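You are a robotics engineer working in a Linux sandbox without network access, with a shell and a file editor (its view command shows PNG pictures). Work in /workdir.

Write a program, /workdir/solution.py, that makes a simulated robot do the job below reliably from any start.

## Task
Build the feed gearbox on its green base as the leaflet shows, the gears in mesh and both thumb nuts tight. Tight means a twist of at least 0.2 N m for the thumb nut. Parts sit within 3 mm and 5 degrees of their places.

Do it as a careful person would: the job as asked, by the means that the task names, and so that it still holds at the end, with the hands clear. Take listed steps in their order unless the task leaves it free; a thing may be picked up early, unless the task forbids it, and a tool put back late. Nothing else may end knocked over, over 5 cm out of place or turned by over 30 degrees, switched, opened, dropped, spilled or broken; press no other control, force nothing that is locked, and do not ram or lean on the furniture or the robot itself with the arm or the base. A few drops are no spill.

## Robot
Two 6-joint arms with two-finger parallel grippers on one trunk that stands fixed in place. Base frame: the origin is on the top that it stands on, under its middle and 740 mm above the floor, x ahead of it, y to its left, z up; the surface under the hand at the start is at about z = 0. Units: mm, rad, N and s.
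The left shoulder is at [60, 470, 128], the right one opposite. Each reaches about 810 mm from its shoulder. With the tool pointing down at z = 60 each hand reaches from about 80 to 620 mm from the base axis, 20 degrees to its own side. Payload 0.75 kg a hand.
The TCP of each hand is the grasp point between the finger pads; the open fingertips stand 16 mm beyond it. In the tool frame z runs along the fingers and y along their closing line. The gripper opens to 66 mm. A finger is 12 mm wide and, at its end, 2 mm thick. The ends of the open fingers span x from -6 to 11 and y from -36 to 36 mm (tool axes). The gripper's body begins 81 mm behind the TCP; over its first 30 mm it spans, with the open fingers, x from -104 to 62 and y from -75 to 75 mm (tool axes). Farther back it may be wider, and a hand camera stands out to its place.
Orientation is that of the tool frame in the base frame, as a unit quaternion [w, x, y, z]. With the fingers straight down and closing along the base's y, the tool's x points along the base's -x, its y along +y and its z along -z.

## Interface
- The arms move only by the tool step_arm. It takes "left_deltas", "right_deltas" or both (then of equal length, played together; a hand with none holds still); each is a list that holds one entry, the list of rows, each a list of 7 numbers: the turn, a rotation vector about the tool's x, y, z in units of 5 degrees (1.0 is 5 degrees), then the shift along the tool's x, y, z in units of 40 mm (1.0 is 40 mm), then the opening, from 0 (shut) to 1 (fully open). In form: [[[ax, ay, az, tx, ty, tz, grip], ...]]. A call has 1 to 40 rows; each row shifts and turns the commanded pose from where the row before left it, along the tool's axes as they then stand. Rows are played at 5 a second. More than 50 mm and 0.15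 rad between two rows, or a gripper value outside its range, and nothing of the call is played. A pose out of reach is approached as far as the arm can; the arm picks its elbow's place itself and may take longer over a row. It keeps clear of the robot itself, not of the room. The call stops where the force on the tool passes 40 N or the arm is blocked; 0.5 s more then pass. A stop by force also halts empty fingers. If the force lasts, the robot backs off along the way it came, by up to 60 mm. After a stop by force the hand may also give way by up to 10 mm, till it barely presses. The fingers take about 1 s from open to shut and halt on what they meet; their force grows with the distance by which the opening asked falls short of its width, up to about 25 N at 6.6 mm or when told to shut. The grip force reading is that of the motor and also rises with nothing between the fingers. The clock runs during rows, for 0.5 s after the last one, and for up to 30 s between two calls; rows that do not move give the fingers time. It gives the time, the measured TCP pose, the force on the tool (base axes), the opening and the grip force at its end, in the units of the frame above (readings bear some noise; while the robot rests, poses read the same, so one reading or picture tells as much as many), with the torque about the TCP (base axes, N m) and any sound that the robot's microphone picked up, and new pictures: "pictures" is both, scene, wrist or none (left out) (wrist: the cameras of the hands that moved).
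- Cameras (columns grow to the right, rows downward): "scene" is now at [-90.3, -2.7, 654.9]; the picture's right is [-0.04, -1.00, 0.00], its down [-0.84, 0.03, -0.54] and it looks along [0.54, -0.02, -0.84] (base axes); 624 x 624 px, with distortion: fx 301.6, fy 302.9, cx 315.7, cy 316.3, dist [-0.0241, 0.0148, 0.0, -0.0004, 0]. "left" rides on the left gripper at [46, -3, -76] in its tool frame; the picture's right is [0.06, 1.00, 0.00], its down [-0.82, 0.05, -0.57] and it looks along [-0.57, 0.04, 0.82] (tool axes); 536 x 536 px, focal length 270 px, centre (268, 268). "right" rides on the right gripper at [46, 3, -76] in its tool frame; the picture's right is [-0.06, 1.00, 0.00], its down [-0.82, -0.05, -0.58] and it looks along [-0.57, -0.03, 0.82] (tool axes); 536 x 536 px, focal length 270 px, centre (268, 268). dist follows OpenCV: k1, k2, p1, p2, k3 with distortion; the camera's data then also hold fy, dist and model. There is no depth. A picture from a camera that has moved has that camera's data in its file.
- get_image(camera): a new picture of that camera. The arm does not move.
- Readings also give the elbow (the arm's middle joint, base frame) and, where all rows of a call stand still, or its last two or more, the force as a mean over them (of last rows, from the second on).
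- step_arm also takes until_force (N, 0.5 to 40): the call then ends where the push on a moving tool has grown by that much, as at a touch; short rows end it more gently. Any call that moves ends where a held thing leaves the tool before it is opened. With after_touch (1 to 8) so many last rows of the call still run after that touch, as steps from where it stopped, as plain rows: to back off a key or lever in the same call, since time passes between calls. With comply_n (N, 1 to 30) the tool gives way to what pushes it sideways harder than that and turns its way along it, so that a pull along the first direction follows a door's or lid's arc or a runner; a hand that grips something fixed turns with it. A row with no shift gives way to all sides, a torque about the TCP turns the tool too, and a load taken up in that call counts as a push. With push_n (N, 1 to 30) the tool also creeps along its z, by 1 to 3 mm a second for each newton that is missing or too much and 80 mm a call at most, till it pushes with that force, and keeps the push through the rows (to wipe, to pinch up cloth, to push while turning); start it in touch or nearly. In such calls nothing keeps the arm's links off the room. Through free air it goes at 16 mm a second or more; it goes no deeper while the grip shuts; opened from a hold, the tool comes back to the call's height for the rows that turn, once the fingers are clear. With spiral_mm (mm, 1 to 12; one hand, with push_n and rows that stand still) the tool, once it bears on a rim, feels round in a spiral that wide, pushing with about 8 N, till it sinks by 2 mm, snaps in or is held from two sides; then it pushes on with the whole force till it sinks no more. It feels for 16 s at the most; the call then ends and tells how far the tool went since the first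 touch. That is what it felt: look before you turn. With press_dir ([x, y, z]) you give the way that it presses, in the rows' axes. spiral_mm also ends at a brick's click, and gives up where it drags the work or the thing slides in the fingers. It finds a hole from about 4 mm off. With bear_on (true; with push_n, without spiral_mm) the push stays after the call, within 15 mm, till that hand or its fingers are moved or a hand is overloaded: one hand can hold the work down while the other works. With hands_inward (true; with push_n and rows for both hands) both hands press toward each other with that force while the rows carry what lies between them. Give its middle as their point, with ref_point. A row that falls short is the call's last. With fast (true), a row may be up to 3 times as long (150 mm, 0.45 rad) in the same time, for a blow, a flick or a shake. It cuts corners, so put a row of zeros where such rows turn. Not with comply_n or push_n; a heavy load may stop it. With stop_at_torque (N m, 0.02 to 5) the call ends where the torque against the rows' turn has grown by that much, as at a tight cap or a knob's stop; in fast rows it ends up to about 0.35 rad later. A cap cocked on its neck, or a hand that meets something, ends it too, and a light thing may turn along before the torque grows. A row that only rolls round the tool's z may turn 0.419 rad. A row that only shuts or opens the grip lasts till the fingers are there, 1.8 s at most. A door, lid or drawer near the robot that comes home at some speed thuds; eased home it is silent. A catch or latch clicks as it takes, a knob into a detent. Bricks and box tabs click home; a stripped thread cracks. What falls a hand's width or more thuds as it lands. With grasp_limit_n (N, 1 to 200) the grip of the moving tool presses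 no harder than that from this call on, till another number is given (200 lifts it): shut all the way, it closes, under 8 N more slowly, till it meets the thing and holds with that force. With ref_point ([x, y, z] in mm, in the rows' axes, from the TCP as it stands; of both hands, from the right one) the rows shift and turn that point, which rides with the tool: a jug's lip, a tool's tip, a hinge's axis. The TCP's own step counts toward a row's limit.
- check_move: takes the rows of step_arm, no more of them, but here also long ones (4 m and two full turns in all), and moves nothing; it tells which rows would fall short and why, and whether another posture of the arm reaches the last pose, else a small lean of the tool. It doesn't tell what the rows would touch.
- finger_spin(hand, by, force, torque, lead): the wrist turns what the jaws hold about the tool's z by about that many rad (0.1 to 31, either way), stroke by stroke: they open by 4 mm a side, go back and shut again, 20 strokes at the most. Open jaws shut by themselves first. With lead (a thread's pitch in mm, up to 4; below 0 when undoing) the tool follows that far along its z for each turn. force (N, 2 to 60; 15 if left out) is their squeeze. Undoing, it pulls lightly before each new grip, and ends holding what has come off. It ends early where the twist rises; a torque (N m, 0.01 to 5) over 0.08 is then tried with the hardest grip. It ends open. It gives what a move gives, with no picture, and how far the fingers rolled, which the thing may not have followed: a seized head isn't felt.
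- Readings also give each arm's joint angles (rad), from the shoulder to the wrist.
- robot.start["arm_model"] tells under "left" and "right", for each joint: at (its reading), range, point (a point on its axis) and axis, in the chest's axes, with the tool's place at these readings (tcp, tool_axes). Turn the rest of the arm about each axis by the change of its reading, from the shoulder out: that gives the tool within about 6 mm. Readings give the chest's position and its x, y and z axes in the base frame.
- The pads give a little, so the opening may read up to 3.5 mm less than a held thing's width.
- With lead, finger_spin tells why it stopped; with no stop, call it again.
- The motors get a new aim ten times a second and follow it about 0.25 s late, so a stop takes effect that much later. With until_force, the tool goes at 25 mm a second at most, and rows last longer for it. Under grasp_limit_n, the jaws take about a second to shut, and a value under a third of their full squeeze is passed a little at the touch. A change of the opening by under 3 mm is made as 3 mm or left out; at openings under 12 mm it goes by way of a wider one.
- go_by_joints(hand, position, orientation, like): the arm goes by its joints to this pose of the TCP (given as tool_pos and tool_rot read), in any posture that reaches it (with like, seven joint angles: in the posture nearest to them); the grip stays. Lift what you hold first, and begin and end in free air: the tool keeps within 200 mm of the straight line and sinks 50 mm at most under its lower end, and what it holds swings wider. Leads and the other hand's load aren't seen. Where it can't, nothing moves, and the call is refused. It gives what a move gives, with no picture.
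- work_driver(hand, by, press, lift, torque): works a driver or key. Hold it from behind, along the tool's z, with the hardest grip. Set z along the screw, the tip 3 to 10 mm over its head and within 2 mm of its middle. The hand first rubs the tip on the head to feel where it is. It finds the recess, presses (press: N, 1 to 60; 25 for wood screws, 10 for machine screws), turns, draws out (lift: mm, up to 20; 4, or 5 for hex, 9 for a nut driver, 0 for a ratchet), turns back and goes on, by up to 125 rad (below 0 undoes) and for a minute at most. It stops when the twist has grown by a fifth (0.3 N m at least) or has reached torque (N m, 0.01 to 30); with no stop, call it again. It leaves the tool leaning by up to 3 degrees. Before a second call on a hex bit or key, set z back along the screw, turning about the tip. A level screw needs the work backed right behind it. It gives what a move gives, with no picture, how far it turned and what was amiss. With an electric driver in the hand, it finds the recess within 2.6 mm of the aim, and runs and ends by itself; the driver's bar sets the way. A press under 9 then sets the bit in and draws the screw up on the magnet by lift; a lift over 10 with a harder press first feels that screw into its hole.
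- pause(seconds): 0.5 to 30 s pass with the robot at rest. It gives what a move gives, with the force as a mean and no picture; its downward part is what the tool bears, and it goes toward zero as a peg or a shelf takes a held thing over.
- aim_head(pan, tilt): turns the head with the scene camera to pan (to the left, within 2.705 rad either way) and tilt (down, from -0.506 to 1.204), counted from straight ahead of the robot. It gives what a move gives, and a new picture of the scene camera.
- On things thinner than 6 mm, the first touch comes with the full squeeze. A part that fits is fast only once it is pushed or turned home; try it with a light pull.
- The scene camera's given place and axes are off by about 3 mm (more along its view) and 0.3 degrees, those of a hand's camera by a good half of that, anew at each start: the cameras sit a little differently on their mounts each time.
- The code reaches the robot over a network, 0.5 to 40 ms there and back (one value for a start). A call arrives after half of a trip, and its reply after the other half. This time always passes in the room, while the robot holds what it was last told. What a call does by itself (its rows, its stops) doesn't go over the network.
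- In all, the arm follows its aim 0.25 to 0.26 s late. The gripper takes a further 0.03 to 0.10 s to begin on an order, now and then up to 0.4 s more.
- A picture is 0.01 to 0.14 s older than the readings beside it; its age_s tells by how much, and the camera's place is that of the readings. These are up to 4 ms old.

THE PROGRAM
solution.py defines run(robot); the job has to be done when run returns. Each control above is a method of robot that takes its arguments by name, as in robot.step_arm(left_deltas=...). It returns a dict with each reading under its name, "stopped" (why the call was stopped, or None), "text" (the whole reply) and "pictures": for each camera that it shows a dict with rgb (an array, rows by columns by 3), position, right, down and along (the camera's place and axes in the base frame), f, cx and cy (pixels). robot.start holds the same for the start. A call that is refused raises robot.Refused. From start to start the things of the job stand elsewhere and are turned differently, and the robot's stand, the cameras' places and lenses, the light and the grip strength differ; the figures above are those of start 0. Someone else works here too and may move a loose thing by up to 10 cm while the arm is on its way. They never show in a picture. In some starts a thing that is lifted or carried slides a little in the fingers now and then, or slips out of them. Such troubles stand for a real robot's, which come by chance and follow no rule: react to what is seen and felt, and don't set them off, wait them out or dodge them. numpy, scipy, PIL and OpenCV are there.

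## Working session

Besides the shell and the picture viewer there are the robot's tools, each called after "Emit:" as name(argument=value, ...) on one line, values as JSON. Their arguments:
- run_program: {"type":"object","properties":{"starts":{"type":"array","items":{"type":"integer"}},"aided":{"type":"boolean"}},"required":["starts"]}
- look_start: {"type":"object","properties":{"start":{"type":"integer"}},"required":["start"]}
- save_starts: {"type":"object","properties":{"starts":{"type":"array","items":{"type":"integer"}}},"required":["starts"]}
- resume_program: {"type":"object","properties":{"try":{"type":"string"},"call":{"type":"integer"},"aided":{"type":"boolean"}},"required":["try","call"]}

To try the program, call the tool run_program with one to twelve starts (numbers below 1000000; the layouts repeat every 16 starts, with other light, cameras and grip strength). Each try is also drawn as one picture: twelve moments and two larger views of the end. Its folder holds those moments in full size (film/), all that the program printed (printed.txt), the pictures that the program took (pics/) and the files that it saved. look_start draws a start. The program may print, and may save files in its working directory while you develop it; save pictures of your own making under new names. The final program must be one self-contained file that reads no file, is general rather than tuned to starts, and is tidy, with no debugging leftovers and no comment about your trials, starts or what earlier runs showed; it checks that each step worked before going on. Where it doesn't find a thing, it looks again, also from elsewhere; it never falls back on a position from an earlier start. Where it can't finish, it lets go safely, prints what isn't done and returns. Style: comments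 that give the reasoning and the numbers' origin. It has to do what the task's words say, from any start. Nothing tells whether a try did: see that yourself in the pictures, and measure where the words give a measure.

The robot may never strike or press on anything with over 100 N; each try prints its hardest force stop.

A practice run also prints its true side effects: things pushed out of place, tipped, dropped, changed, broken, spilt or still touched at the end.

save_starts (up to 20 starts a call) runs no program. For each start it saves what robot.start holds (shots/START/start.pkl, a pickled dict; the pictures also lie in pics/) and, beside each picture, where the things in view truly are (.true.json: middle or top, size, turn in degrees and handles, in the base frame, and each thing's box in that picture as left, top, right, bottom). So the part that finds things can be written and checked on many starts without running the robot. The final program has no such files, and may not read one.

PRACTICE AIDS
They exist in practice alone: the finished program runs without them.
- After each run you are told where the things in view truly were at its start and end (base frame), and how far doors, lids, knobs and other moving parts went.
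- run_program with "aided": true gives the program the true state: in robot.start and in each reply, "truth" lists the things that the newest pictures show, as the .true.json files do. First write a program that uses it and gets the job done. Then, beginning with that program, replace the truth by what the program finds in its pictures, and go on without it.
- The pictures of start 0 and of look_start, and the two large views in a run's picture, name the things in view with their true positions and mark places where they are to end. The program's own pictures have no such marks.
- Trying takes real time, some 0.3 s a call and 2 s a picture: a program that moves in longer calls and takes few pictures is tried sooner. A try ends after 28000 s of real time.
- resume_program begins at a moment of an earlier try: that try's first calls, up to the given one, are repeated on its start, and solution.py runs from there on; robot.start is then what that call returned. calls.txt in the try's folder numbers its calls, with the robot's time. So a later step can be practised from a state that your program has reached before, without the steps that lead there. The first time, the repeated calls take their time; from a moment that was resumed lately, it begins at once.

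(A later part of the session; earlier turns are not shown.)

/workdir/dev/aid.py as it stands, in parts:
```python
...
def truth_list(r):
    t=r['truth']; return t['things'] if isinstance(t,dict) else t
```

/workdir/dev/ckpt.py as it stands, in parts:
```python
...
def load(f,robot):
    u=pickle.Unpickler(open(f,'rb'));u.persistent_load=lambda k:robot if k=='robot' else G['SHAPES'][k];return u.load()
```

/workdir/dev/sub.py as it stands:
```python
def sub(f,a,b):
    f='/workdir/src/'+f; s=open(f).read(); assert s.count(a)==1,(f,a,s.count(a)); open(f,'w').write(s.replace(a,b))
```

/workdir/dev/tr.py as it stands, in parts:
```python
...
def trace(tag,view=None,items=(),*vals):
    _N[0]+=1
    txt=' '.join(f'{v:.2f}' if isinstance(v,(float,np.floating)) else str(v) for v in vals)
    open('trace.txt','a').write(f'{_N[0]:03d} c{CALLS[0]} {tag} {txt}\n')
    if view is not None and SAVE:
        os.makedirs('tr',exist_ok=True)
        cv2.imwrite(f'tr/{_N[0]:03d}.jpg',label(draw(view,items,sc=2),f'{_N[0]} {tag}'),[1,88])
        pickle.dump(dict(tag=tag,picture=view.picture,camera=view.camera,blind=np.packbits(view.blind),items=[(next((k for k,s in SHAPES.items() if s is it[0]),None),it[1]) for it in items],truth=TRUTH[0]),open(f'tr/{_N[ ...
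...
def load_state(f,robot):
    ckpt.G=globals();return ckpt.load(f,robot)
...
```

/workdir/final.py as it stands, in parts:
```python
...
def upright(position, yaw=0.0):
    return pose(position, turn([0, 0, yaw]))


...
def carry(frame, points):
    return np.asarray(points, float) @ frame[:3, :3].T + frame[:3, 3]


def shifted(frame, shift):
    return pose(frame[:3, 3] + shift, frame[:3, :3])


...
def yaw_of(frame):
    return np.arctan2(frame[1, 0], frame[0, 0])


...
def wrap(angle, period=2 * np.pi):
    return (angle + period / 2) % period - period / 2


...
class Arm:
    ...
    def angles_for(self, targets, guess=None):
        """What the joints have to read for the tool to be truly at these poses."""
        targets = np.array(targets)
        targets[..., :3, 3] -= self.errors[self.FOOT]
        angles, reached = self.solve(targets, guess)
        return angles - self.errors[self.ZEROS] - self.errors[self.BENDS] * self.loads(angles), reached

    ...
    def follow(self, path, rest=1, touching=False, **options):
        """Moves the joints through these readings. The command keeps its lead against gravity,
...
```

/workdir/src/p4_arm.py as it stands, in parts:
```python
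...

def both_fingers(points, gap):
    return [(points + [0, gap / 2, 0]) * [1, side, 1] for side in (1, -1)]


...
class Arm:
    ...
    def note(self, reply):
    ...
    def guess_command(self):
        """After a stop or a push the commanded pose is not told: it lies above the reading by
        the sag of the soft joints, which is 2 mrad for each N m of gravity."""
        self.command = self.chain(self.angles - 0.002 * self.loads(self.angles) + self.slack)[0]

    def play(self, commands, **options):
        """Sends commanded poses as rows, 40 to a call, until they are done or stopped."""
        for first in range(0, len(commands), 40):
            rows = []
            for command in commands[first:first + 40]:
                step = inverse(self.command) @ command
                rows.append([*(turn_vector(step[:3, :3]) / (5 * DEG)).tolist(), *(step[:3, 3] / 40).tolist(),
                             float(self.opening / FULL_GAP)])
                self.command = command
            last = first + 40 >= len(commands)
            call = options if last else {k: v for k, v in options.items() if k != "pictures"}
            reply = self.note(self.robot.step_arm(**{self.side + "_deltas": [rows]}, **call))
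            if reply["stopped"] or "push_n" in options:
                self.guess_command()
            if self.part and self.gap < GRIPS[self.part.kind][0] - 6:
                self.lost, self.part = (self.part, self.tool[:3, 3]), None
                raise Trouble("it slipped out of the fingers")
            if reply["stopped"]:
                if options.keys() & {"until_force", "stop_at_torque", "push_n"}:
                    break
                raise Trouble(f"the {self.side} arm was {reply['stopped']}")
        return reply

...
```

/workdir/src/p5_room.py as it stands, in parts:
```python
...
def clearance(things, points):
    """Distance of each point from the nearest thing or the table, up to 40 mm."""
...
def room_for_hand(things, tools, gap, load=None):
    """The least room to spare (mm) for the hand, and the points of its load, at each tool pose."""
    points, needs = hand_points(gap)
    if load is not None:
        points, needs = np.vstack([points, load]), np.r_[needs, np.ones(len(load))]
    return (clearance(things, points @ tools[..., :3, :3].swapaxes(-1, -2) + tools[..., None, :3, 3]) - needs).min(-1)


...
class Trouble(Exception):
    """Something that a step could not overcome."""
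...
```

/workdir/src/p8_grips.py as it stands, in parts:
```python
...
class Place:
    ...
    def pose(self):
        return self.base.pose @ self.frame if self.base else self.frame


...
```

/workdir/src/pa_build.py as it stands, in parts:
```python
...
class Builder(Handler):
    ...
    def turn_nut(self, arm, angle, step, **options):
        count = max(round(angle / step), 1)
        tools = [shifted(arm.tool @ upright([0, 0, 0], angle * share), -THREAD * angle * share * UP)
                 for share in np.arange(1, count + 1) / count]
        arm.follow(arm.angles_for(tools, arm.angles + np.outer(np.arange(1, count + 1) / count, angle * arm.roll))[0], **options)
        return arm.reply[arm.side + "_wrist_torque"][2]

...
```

```bash
cd /workdir; cat > /tmp/e5.py <<'EOF'
exec(open('/workdir/dev/sub.py').read())
sub('p3_parts.py','''

def both_fingers(''','''# The robot keeps its hand off its own foot: by check_move, these points stay about 148 mm from the foot's
# axis. The rest of the distance allows for the difference between a pose as it is read and as it is.
GUARDED, GUARD_RADIUS = np.array([(0, 48, -75), (0, -48, -75), (17, 0, -126), (-37, 0, -227)]), 160


def both_fingers(''')
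sub('p5_room.py','''    return (clearance(things, points @ tools[..., :3, :3].swapaxes(-1, -2) + tools[..., None, :3, 3]) - needs).min(-1)
''','''    points, guarded = (part @ tools[..., :3, :3].swapaxes(-1, -2) + tools[..., None, :3, 3] for part in (points, GUARDED))
    rooms = [np.linalg.norm(guarded[..., :2] - foot.pose[:2, 3], axis=-1) - GUARD_RADIUS for foot in things if foot.kind == "foot"]
    return np.concatenate([clearance(things, points) - needs, *rooms], -1).min(-1)
''')
sub('p4_arm.py','''            if reply["stopped"] or "push_n" in options:
                self.guess_command()
''','''            fell_short = "out of reach" in reply["text"]
            if reply["stopped"] or fell_short:
                self.guess_command()
''')
sub('p4_arm.py','''            if reply["stopped"]:
                if options.keys() & {"until_force", "stop_at_torque", "push_n"}:
                    break
''','''            if fell_short:
                raise Trouble(f"the {self.side} arm fell short of its goal")
            if reply["stopped"]:
                if "stop_at_torque" in options:
                    break
''')
sub('p4_arm.py','After a stop or a push the commanded','After a stop the commanded')
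EOF
python3 /tmp/e5.py; grep -n "push_n\|until_force" src/*.py; ls runs/029_start61/ck | tr '\n' ' '; sed -n 276,288p runs/029_start61/trace.txt | sed 's/  */ /g' | cut -c1-140; cat dev/aid.py | head -20; grep -l finger_spin runs/*/calls.txt | head
```

```text
src/p4_arm.py:215:            if reply["stopped"] or "push_n" in options:
src/p4_arm.py:221:                if options.keys() & {"until_force", "stop_at_torque", "push_n"}:
019_step0.pkl 036_step1.pkl 054_step2.pkl 070_step3.pkl 090_step4.pkl 112_step5.pkl 134_step6.pkl 157_step7.pkl 175_step8.pkl 194_step9.pkl 212_step10.pkl 231_step11.pkl 258_nut.pkl 322_step12.pkl 339_nut.pkl 451_trouble.pkl 463_nut.pkl 484_trouble.pkl 496_nut.pkl 518_trouble.pkl 530_nut.pkl 531_trouble.pkl 543_nut.pkl 596_trouble.pkl 676_trouble.pkl 679_trouble.pkl 682_trouble.pkl 276 c381 stroke 3.90 0.09 [-2.4 -0.32 -1.23] 26.40 None
277 c383 register 0.73 83 [ 0.22 -0.02 -0.13 0.06 -0.01 -0.06]
278 c383 nut seen 0.71 [-0.62 0.89 3.03] 0.00 T[-1, 2, -1] tilt 0
279 c389 stroke 3.90 0.12 [-2.2 -0.03 -0.75] 27.10 None
280 c391 register 0.74 77 [-0.12 -0.04 -0.21 0.08 0.15 0.02]
281 c391 nut seen 0.66 [-0.54 0.83 2.33] 0.00 T[0, 2, -1] tilt 0
282 c397 stroke 3.90 0.13 [-1.62 -0.32 -0.81] 26.40 None
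283 c399 register 0.73 81 [ 0.3 -0.02 0.29 -0.16 -0.01 0. ]
284 c399 nut seen 0.65 [-0.57 0.85 1.71] 0.00 T[-1, 2, -2] tilt 0
285 c403 stroke 3.90 -0.18 [-2.29 -1.04 -1.05] 26.40 stopped in row 34 (right hand): the torque grew by the amount asked; the commanded pose
286 c404 twist 0.19 [228.97 5.49 84.22] 26.40
287 c405 twist 0.25 [228.77 5.5 84.12] 26.60
288 c406 twist 0.20 [228.47 5.49 84.11] 26.90
# development helpers: things from the true state
KINDS={'gear shaft':'shaft','flanged bush':'bush','small pinion':'pinion','double gear':'double gear','spacer collar':'collar','output gear':'output gear','bearing plate':'plate','thumb nut':'nut','plate rest':'rest','gear board':'board','gearbox base':'base','shaft board':'rack','leaflet':'leaflet'}
def true_frame(t):
    F=upright([*t['centre'][:2],t['foot_top_z'][0]],t['yaw']*DEG)
    if t['name']=='leaflet': F=F@pose([0,-96.5,0])
    return F
def truth_list(r):
    t=r['truth']; return t['things'] if isinstance(t,dict) else t
runs/014_start7/calls.txtTraceback (most recent call last):
  File "/tmp/e5.py", line 2, in <module>
    sub('p3_parts.py','''
    ~~~^^^^^^^^^^^^^^^^^^
    
    
    ...<4 lines>...
    
    
    def both_fingers(''')
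    ^^^^^^^^^^^^^^^^^^^^^
  File "<string>", line 2, in sub
AssertionError: ('/workdir/src/p3_parts.py', '\n\ndef both_fingers(', 0)
```

```bash
cd /workdir; grep -n "def both_fingers" src/*.py; sed -i "s/sub('p3_parts.py'/sub('p4_arm.py'/" /tmp/e5.py; grep -c "def both_fingers" src/p4_arm.py && python3 /tmp/e5.py; grep -n "push_n\|until_force\|fell_short" src/*.py
cat > dev/nutlab.py <<'EOF'
for f in('lib','aid','tr'): exec(open(f'/workdir/dev/{f}.py').read())
def setup(robot,ck):
    robot=Spy(robot);b,arm,place,nut=load_state(ck,robot)
    for a in b.arms: a.note(robot.start);a.slack=np.zeros(6);a.guess_command()
    return robot,b,arm,place,nut
def nut_yaw(robot,arm,place):
    for cam in (arm.side,'scene'):
        r=robot.get_image(camera=cam)
        L=[t for t in truth_list(r) if t['name']=='thumb nut' and np.linalg.norm(np.array(t['centre'][:2])-place.pose[:2,3])<20]
        if L: return L[0]['yaw'],L[0]['centre']
def log(*a): open('log.txt','a').write(' '.join(f'{v:.2f}' if isinstance(v,(float,np.floating)) else str(v) for v in a)+'\n')
def row(tag,robot,arm,place):
    T=arm.tool;y,c=nut_yaw(robot,arm,place)
    log(tag,'nut',float(y),'tool',yaw_of(T)/DEG,'tq',arm.reply[arm.side+'_wrist_torque'][2],'gap',arm.gap,'off',T[:3,:3].T@(place.pose[:3,3]+12.5*UP-carry(T,[0,0,10])),'F',T[:3,:3].T@arm.reply[arm.side+'_wrist_force'],arm.reply[arm.side+'_grip_force'])
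EOF
cat > solution.py <<'EOF'
exec(open('/workdir/dev/nutlab.py').read())
def run(robot):
    robot,b,arm,place,nut=setup(robot,'/workdir/runs/029_start61/ck/339_nut.pkl')
    arm.opening=0
    row('start',robot,arm,place)
    b.turn_nut(arm,2.7,0.1);row('pre',robot,arm,place)
    for k in range(26):
        b.turn_nut(arm,0.04,0.04,rest=2);row(k,robot,arm,place)
        if arm.gap<25: break
EOF
```

```text
src/p4_arm.py:16:def both_fingers(points, gap):
1
src/p4_arm.py:218:            fell_short = "out of reach" in reply["text"]
src/p4_arm.py:219:            if reply["stopped"] or fell_short:
src/p4_arm.py:224:            if fell_short:
```

Emit:
resume_program(try="029_start61", call=402, aided=true)

```text
start 61: the program ran to its end; ended at 1160 s after 55 calls; force stops 0; side effects: gb nut1 is still touched; picture: runs/033_start61/film.png
truly, at the start (base frame, mm): gear shaft middle [304.0, 386.0, 38.0], turned -89.0 degrees; flanged bush middle [240.0, 385.0, 30.0], turned -89.0 degrees; gear shaft middle [305.0, 330.0, 38.0], turned -89.0 degrees; flanged bush middle [241.0, 329.0, 30.0], turned -89.0 degrees; gear shaft middle [306.0, 274.0, 38.0], turned -89.0 degrees; flanged bush middle [242.0, 273.0, 30.0], turned -89.0 degrees; small pinion middle [401.0, -69.0, 13.0], turned -35.0 degrees; double gear middle [406.0, -211.0, 13.0], turned -22.0 degrees; spacer collar middle [25.0, -230.0, 7.0], turned 92.0 degrees; output gear middle [120.0, -113.0, 6.0], turned -58.0 degrees; bearing plate middle [379.0, 109.0, 25.0], turned -79.0 degrees; thumb nut middle [266.0, -237.0, 19.0], turned -62.0 degrees; thumb nut middle [137.0, -317.0, 9.0], turned 114.0 degrees; gear board middle [270.0, -133.0, 5.0], turned -92.0 degrees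; plate rest middle [379.0, 109.0, 10.0], turned -79.0 degrees; gearbox base middle [230.0, 100.0, 35.0], turned -90.0 degrees
truly, at the end (base frame, mm): gear shaft middle [230.0, 60.0, 40.0], turned -136.0 degrees; flanged bush middle [230.0, 59.0, 59.0], turned -136.0 degrees; gear shaft middle [230.0, 140.0, 40.0], turned -135.0 degrees; flanged bush middle [230.0, 140.0, 59.0], turned -106.0 degrees; gear shaft middle [230.0, 100.0, 40.0], turned -120.0 degrees; flanged bush middle [230.0, 100.0, 59.0], turned -90.0 degrees; small pinion middle [230.0, 140.0, 35.0], turned -50.0 degrees; double gear middle [230.0, 100.0, 35.0], turned 12.0 degrees; output gear middle [230.0, 59.0, 42.0], turned -63.0 degrees; bearing plate middle [230.0, 100.0, 54.0], turned -90.0 degrees; thumb nut middle [230.0, 192.0, 68.0], turned -30.0 degrees; thumb nut middle [230.0, 8.0, 68.0], turned -100.0 degrees; gearbox base middle [230.0, 100.0, 35.0], turned -90.0 degrees; gear board middle [270.0, -133.0, 5.0], turned -92.0 degrees; plate rest middle [379.0, 109.0, 10.0], turned -79.0 degrees; shaft board middle [273.0, 330.0, 10.0], turned -89.0 degrees
```

```bash
cd /workdir; sed 's/  */ /g' runs/033_start61/log.txt
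```

```text
start nut 78.00 tool 28.83 tq -0.03 gap 26.90 off [-1.88 -0.18 2.92] F [-4.14 4. 0.3 ] 20.60
pre nut -66.00 tool -126.05 tq 0.14 gap 26.40 off [-1.83 -0.08 2.34] F [ 3.67 1. -6.74] 19.50
0 nut -68.00 tool -128.10 tq 0.13 gap 26.40 off [-1.83 -0.17 2.33] F [ 6.34 -0.59 -4.5 ] 19.90
1 nut -70.00 tool -130.45 tq 0.10 gap 26.40 off [-1.8 -0.1 2.34] F [ 2.21 1.1 -6.87] 19.60
2 nut -73.00 tool -132.72 tq 0.12 gap 26.40 off [-1.76 -0.08 2.33] F [ 1.72 0.56 -6.77] 20.30
3 nut -75.00 tool -135.08 tq 0.07 gap 26.40 off [-1.82 -0.11 2.23] F [ 1.09 0.44 -6.48] 20.20
4 nut -77.00 tool -137.40 tq 0.07 gap 26.40 off [-1.75 -0.1 2.23] F [ 0.5 1.05 -6.99] 19.60
5 nut -79.00 tool -139.46 tq 0.12 gap 26.40 off [-1.72 -0.07 2.14] F [-0.38 1.32 -7.6 ] 20.20
6 nut -81.00 tool -141.74 tq 0.10 gap 26.40 off [-1.66 -0.08 2.15] F [ 3.78 -0.36 -4.56] 19.90
7 nut -84.00 tool -144.39 tq 0.13 gap 26.40 off [-1.73 -0.06 2.15] F [ 4.69 -0.98 -4.55] 19.90
8 nut -86.00 tool -146.42 tq 0.09 gap 26.40 off [-1.7 -0.09 2.13] F [ 5.77 -1.73 -5.03] 20.00
9 nut -88.00 tool -148.56 tq 0.12 gap 26.40 off [-1.67 -0.01 2.16] F [ 3.96 -1.02 -5.16] 20.40
10 nut -91.00 tool -151.06 tq 0.18 gap 26.40 off [-1.61 0.1 2.04] F [ 4.89 -2.58 -3.64] 20.30
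11 nut -92.00 tool -153.29 tq 0.19 gap 26.40 off [-1.46 0.11 2.04] F [ 4.48 -2.58 -3.95] 19.70
12 nut -94.00 tool -155.15 tq 0.22 gap 26.40 off [-1.34 0.19 2.06] F [ 2.37 -0.79 -2.68] 20.40
13 nut -95.00 tool -157.82 tq 0.23 gap 26.40 off [-0.97 0.17 2.06] F [ 0.02 1.93 -6. ] 19.30
14 nut -96.00 tool -159.47 tq 0.30 gap 26.40 off [-0.96 0.21 2.07] F [ 2.38 -2.01 -2.78] 20.30
15 nut -98.00 tool -161.90 tq 0.37 gap 26.40 off [-0.7 0. 2.05] F [ 0.54 0.06 -3.39] 20.10
16 nut -99.00 tool -164.10 tq 0.37 gap 26.40 off [-0.44 -0. 2.07] F [ 0.77 1.04 -3.6 ] 19.70
17 nut -99.00 tool -166.28 tq 0.31 gap 26.90 off [-0.69 0.04 1.85] F [-1.27 4.21 -7.11] 19.30
18 nut -100.00 tool -169.03 tq 0.34 gap 26.90 off [-1.2 0.04 1.65] F [ 5.61 -3.7 -0.77] 19.80
19 nut -100.00 tool -171.21 tq 0.25 gap 26.90 off [-1.69 0.22 1.67] F [ 1.92 -1.22 -1.99] 20.00
20 nut -100.00 tool -173.17 tq 0.29 gap 26.90 off [-2.19 0.23 1.65] F [ 1.88 -1.89 -4.89] 20.10
21 nut -100.00 tool -176.04 tq 0.18 gap 26.90 off [-3.06 -0.23 1.62] F [ 3.32 -0.87 -5.37] 19.80
22 nut -100.00 tool -178.33 tq 0.14 gap 26.40 off [-3.58 -0.21 1.6 ] F [ 2.81 -2.12 -3.77] 19.80
23 nut -100.00 tool 179.49 tq 0.17 gap 26.40 off [-3.99 -0.38 1.7 ] F [ 3.61 -2.53 -2.76] 19.90
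24 nut -100.00 tool 177.43 tq 0.20 gap 26.20 off [-4.51 -0.43 1.69] F [ 3.46 -3.76 -2.27] 20.30
25 nut -100.00 tool 175.36 tq 0.23 gap 26.20 off [-4.94 -0.14 1.67] F [ 2.82 0.98 -2.46] 20.30
```

```bash
cd /workdir; cat > solution.py <<'EOF'
exec(open('/workdir/dev/nutlab.py').read())
def run(robot):
    robot,b,arm,place,nut=setup(robot,'/workdir/runs/029_start61/ck/339_nut.pkl')
    arm.opening=0
    for th in (0.02,0.04,0.06,0.08):
        y0=yaw_of(arm.tool)
        b.turn_nut(arm,2.4,0.1,stop_at_torque=th);log(th,arm.reply['stopped']);row('fw',robot,arm,place)
        back=wrap(y0-yaw_of(arm.tool))
        T=arm.tool;n=max(int(back/.12),1)+1
        arm.follow(arm.angles_for([shifted(T@upright([0,0,0],-back*s),THREAD*back*s*UP) for s in np.arange(1,n+1)/n],arm.angles-np.outer(np.arange(1,n+1)/n,back*arm.roll))[0]);row('bk',robot,arm,place)
    for k in range(4):
        b.turn_nut(arm,3.9+wrap(yaw_of(arm.tool)-y0) if k else 3.9,0.1,stop_at_torque=0.05);log(arm.reply['stopped']);row('seat',robot,arm,place)
        if abs(nut_yaw(robot,arm,place)[0]+95)<8: break
    for k in range(8):
        b.turn_nut(arm,0.03,0.03,rest=2);row(k,robot,arm,place)
        if k==3: log([round(arm.note(robot.pause(seconds=.5))['right_wrist_torque'][2],2) for _ in range(8)])
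EOF
```

```text
(no output)
```

Emit:
resume_program(try="029_start61", call=402, aided=true)

```text
start 61: the program ran to its end; ended at 1205 s after 43 calls; force stops 0; side effects: gb nut1 is still touched; picture: runs/034_start61/film.png
truly, at the start (base frame, mm): gear shaft middle [304.0, 386.0, 38.0], turned -89.0 degrees; flanged bush middle [240.0, 385.0, 30.0], turned -89.0 degrees; gear shaft middle [305.0, 330.0, 38.0], turned -89.0 degrees; flanged bush middle [241.0, 329.0, 30.0], turned -89.0 degrees; gear shaft middle [306.0, 274.0, 38.0], turned -89.0 degrees; flanged bush middle [242.0, 273.0, 30.0], turned -89.0 degrees; small pinion middle [401.0, -69.0, 13.0], turned -35.0 degrees; double gear middle [406.0, -211.0, 13.0], turned -22.0 degrees; spacer collar middle [25.0, -230.0, 7.0], turned 92.0 degrees; output gear middle [120.0, -113.0, 6.0], turned -58.0 degrees; bearing plate middle [379.0, 109.0, 25.0], turned -79.0 degrees; thumb nut middle [266.0, -237.0, 19.0], turned -62.0 degrees; thumb nut middle [137.0, -317.0, 9.0], turned 114.0 degrees; gear board middle [270.0, -133.0, 5.0], turned -92.0 degrees; plate rest middle [379.0, 109.0, 10.0], turned -79.0 degrees; gearbox base middle [230.0, 100.0, 35.0], turned -90.0 degrees
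truly, at the end (base frame, mm): gear shaft middle [230.0, 60.0, 40.0], turned -136.0 degrees; flanged bush middle [230.0, 59.0, 59.0], turned -136.0 degrees; gear shaft middle [230.0, 140.0, 40.0], turned -135.0 degrees; flanged bush middle [230.0, 140.0, 59.0], turned -106.0 degrees; gear shaft middle [230.0, 100.0, 40.0], turned -120.0 degrees; flanged bush middle [230.0, 100.0, 59.0], turned -90.0 degrees; small pinion middle [230.0, 140.0, 35.0], turned -50.0 degrees; double gear middle [230.0, 100.0, 35.0], turned 12.0 degrees; output gear middle [230.0, 59.0, 42.0], turned -63.0 degrees; bearing plate middle [230.0, 100.0, 54.0], turned -90.0 degrees; thumb nut middle [230.0, 192.0, 68.0], turned -30.0 degrees; thumb nut middle [230.0, 8.0, 68.0], turned -100.0 degrees; gearbox base middle [230.0, 100.0, 35.0], turned -90.0 degrees; gear board middle [270.0, -133.0, 5.0], turned -92.0 degrees; plate rest middle [379.0, 109.0, 10.0], turned -79.0 degrees; shaft board middle [273.0, 330.0, 10.0], turned -89.0 degrees
```

```bash
cd /workdir; sed 's/  */ /g' runs/034_start61/log.txt | cut -c1-130; python3 - <<'EOF'
import pickle,re
for f in('lib','aid','tr'): exec(open(f'/workdir/dev/{f}.py').read())
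for s in (57,58,60,61,62):
    d=f'/workdir/runs/029_start{s}';L=open(d+'/trace.txt').read().split('\n');out=[]
    for i,l in enumerate(L):
        if 'nut seen' in l and 'twist' in L[i-2]:
            p=pickle.load(open(f'{d}/tr/{L[i-1][:3]}.pkl','rb'));F=p['camera']
            N=[t for t in truth_list(p) if t['name']=='thumb nut' and t['centre'][2]>60]
            t=min(N,key=lambda t:np.hypot(*(np.array(t['centre'][:2])-F[:2,3])));out.append((t['yaw'],l.split('] ')[1].split()[0]))
    print(s,out)
EOF
```

```text
0.02 None
fw nut -49.00 tool -108.51 tq 0.12 gap 26.40 off [-1.41 -0.03 2.53] F [10.05 1.85 -3.74] 19.40
bk nut 88.00 tool 28.26 tq -0.08 gap 26.40 off [-1.46 -0.12 2.82] F [ 5.22 -5.71 0.02] 19.70
0.04 None
fw nut -49.00 tool -108.67 tq 0.10 gap 26.40 off [-1.43 -0.06 2.26] F [ 9.21 1.24 -2.46] 19.40
bk nut 87.00 tool 27.56 tq -0.11 gap 26.40 off [-1.18 0.04 2.91] F [ 7.05 -6.81 -0.49] 20.30
0.06 None
fw nut -49.00 tool -109.34 tq 0.13 gap 26.40 off [-1.04 -0.1 2.15] F [ 0.52 1.88 -4.88] 20.20
bk nut 87.00 tool 27.18 tq -0.08 gap 26.40 off [-0.81 -0. 2.81] F [ 1.7 -2.86 3.08] 20.40
0.08 None
fw nut -50.00 tool -110.17 tq 0.14 gap 26.40 off [-1.07 -0.2 2.04] F [13.27 1.31 -0.09] 19.70
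bk nut 87.00 tool 26.97 tq -0.14 gap 26.40 off [-0.84 0.05 2.61] F [ 5.19 -5.33 2.48] 20.10
stopped in row 33 (right hand): the torque grew by the amount asked; the commanded pose is now the measured one
seat nut -92.00 tool -153.64 tq -0.22 gap 26.40 off [-0.5 0. 2.05] F [-1.41 1.52 -0.83] 19.80
0 nut -93.00 tool -153.89 tq 0.19 gap 26.40 off [-0.5 0. 2.05] F [0.09 0.72 0.4 ] 19.80
1 nut -95.00 tool -155.75 tq 0.29 gap 26.40 off [-0.5 0.01 2.05] F [-3.04 2.89 -1.36] 19.50
2 nut -96.00 tool -157.62 tq 0.29 gap 26.40 off [-0.5 0.02 2.05] F [-2.37 1.06 -1.44] 19.90
3 nut -97.00 tool -159.24 tq 0.30 gap 26.40 off [-0.59 0.01 2.05] F [-1.68 1.61 -0.23] 19.80
[0.23, 0.24, 0.2, 0.19, 0.17, 0.19, 0.18, 0.19]
4 nut -98.00 tool -160.77 tq 0.26 gap 26.40 off [-0.59 0.02 2.05] F [-2.39 2.64 -1.55] 19.30
5 nut -99.00 tool -162.39 tq 0.35 gap 26.40 off [-0.71 0. 2.03] F [-2.02 1.77 -0.54] 20.10
6 nut -99.00 tool -164.12 tq 0.32 gap 26.60 off [-0.77 0.01 1.95] F [-2.75 1.69 -1.75] 20.40
7 nut -100.00 tool -165.95 tq 0.32 gap 26.60 off [-1.16 -0.07 2.05] F [-2.11 2.25 -0.24] 20.40
57 [(4.0, '0.23'), (4.0, '0.03'), (2.0, '0.30'), (161.0, '0.28')]
58 [(147.0, '0.21'), (147.0, '0.08'), (146.0, '0.21'), (146.0, '0.02'), (145.0, '0.25'), (27.0, '0.27')]
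60 [(-5.0, '0.26'), (-54.0, '0.24')]
61 [(-30.0, '0.29'), (-100.0, '0.23'), (-100.0, '0.19'), (-100.0, '0.07'), (-100.0, '0.08'), (-101.0, '0.18'), (-101.0, '-0.01'), (-101.0, '0.18'), (-101.0, '0.02'), (-104.0, '0.20'), (-104.0, '0.01'), (-104.0, '0.08'), (-104.0, '0.16'), (-104.0, '0.02')]
62 [(-5.0, '0.24'), (-6.0, '0.20'), (-7.0, '0.26')]
```

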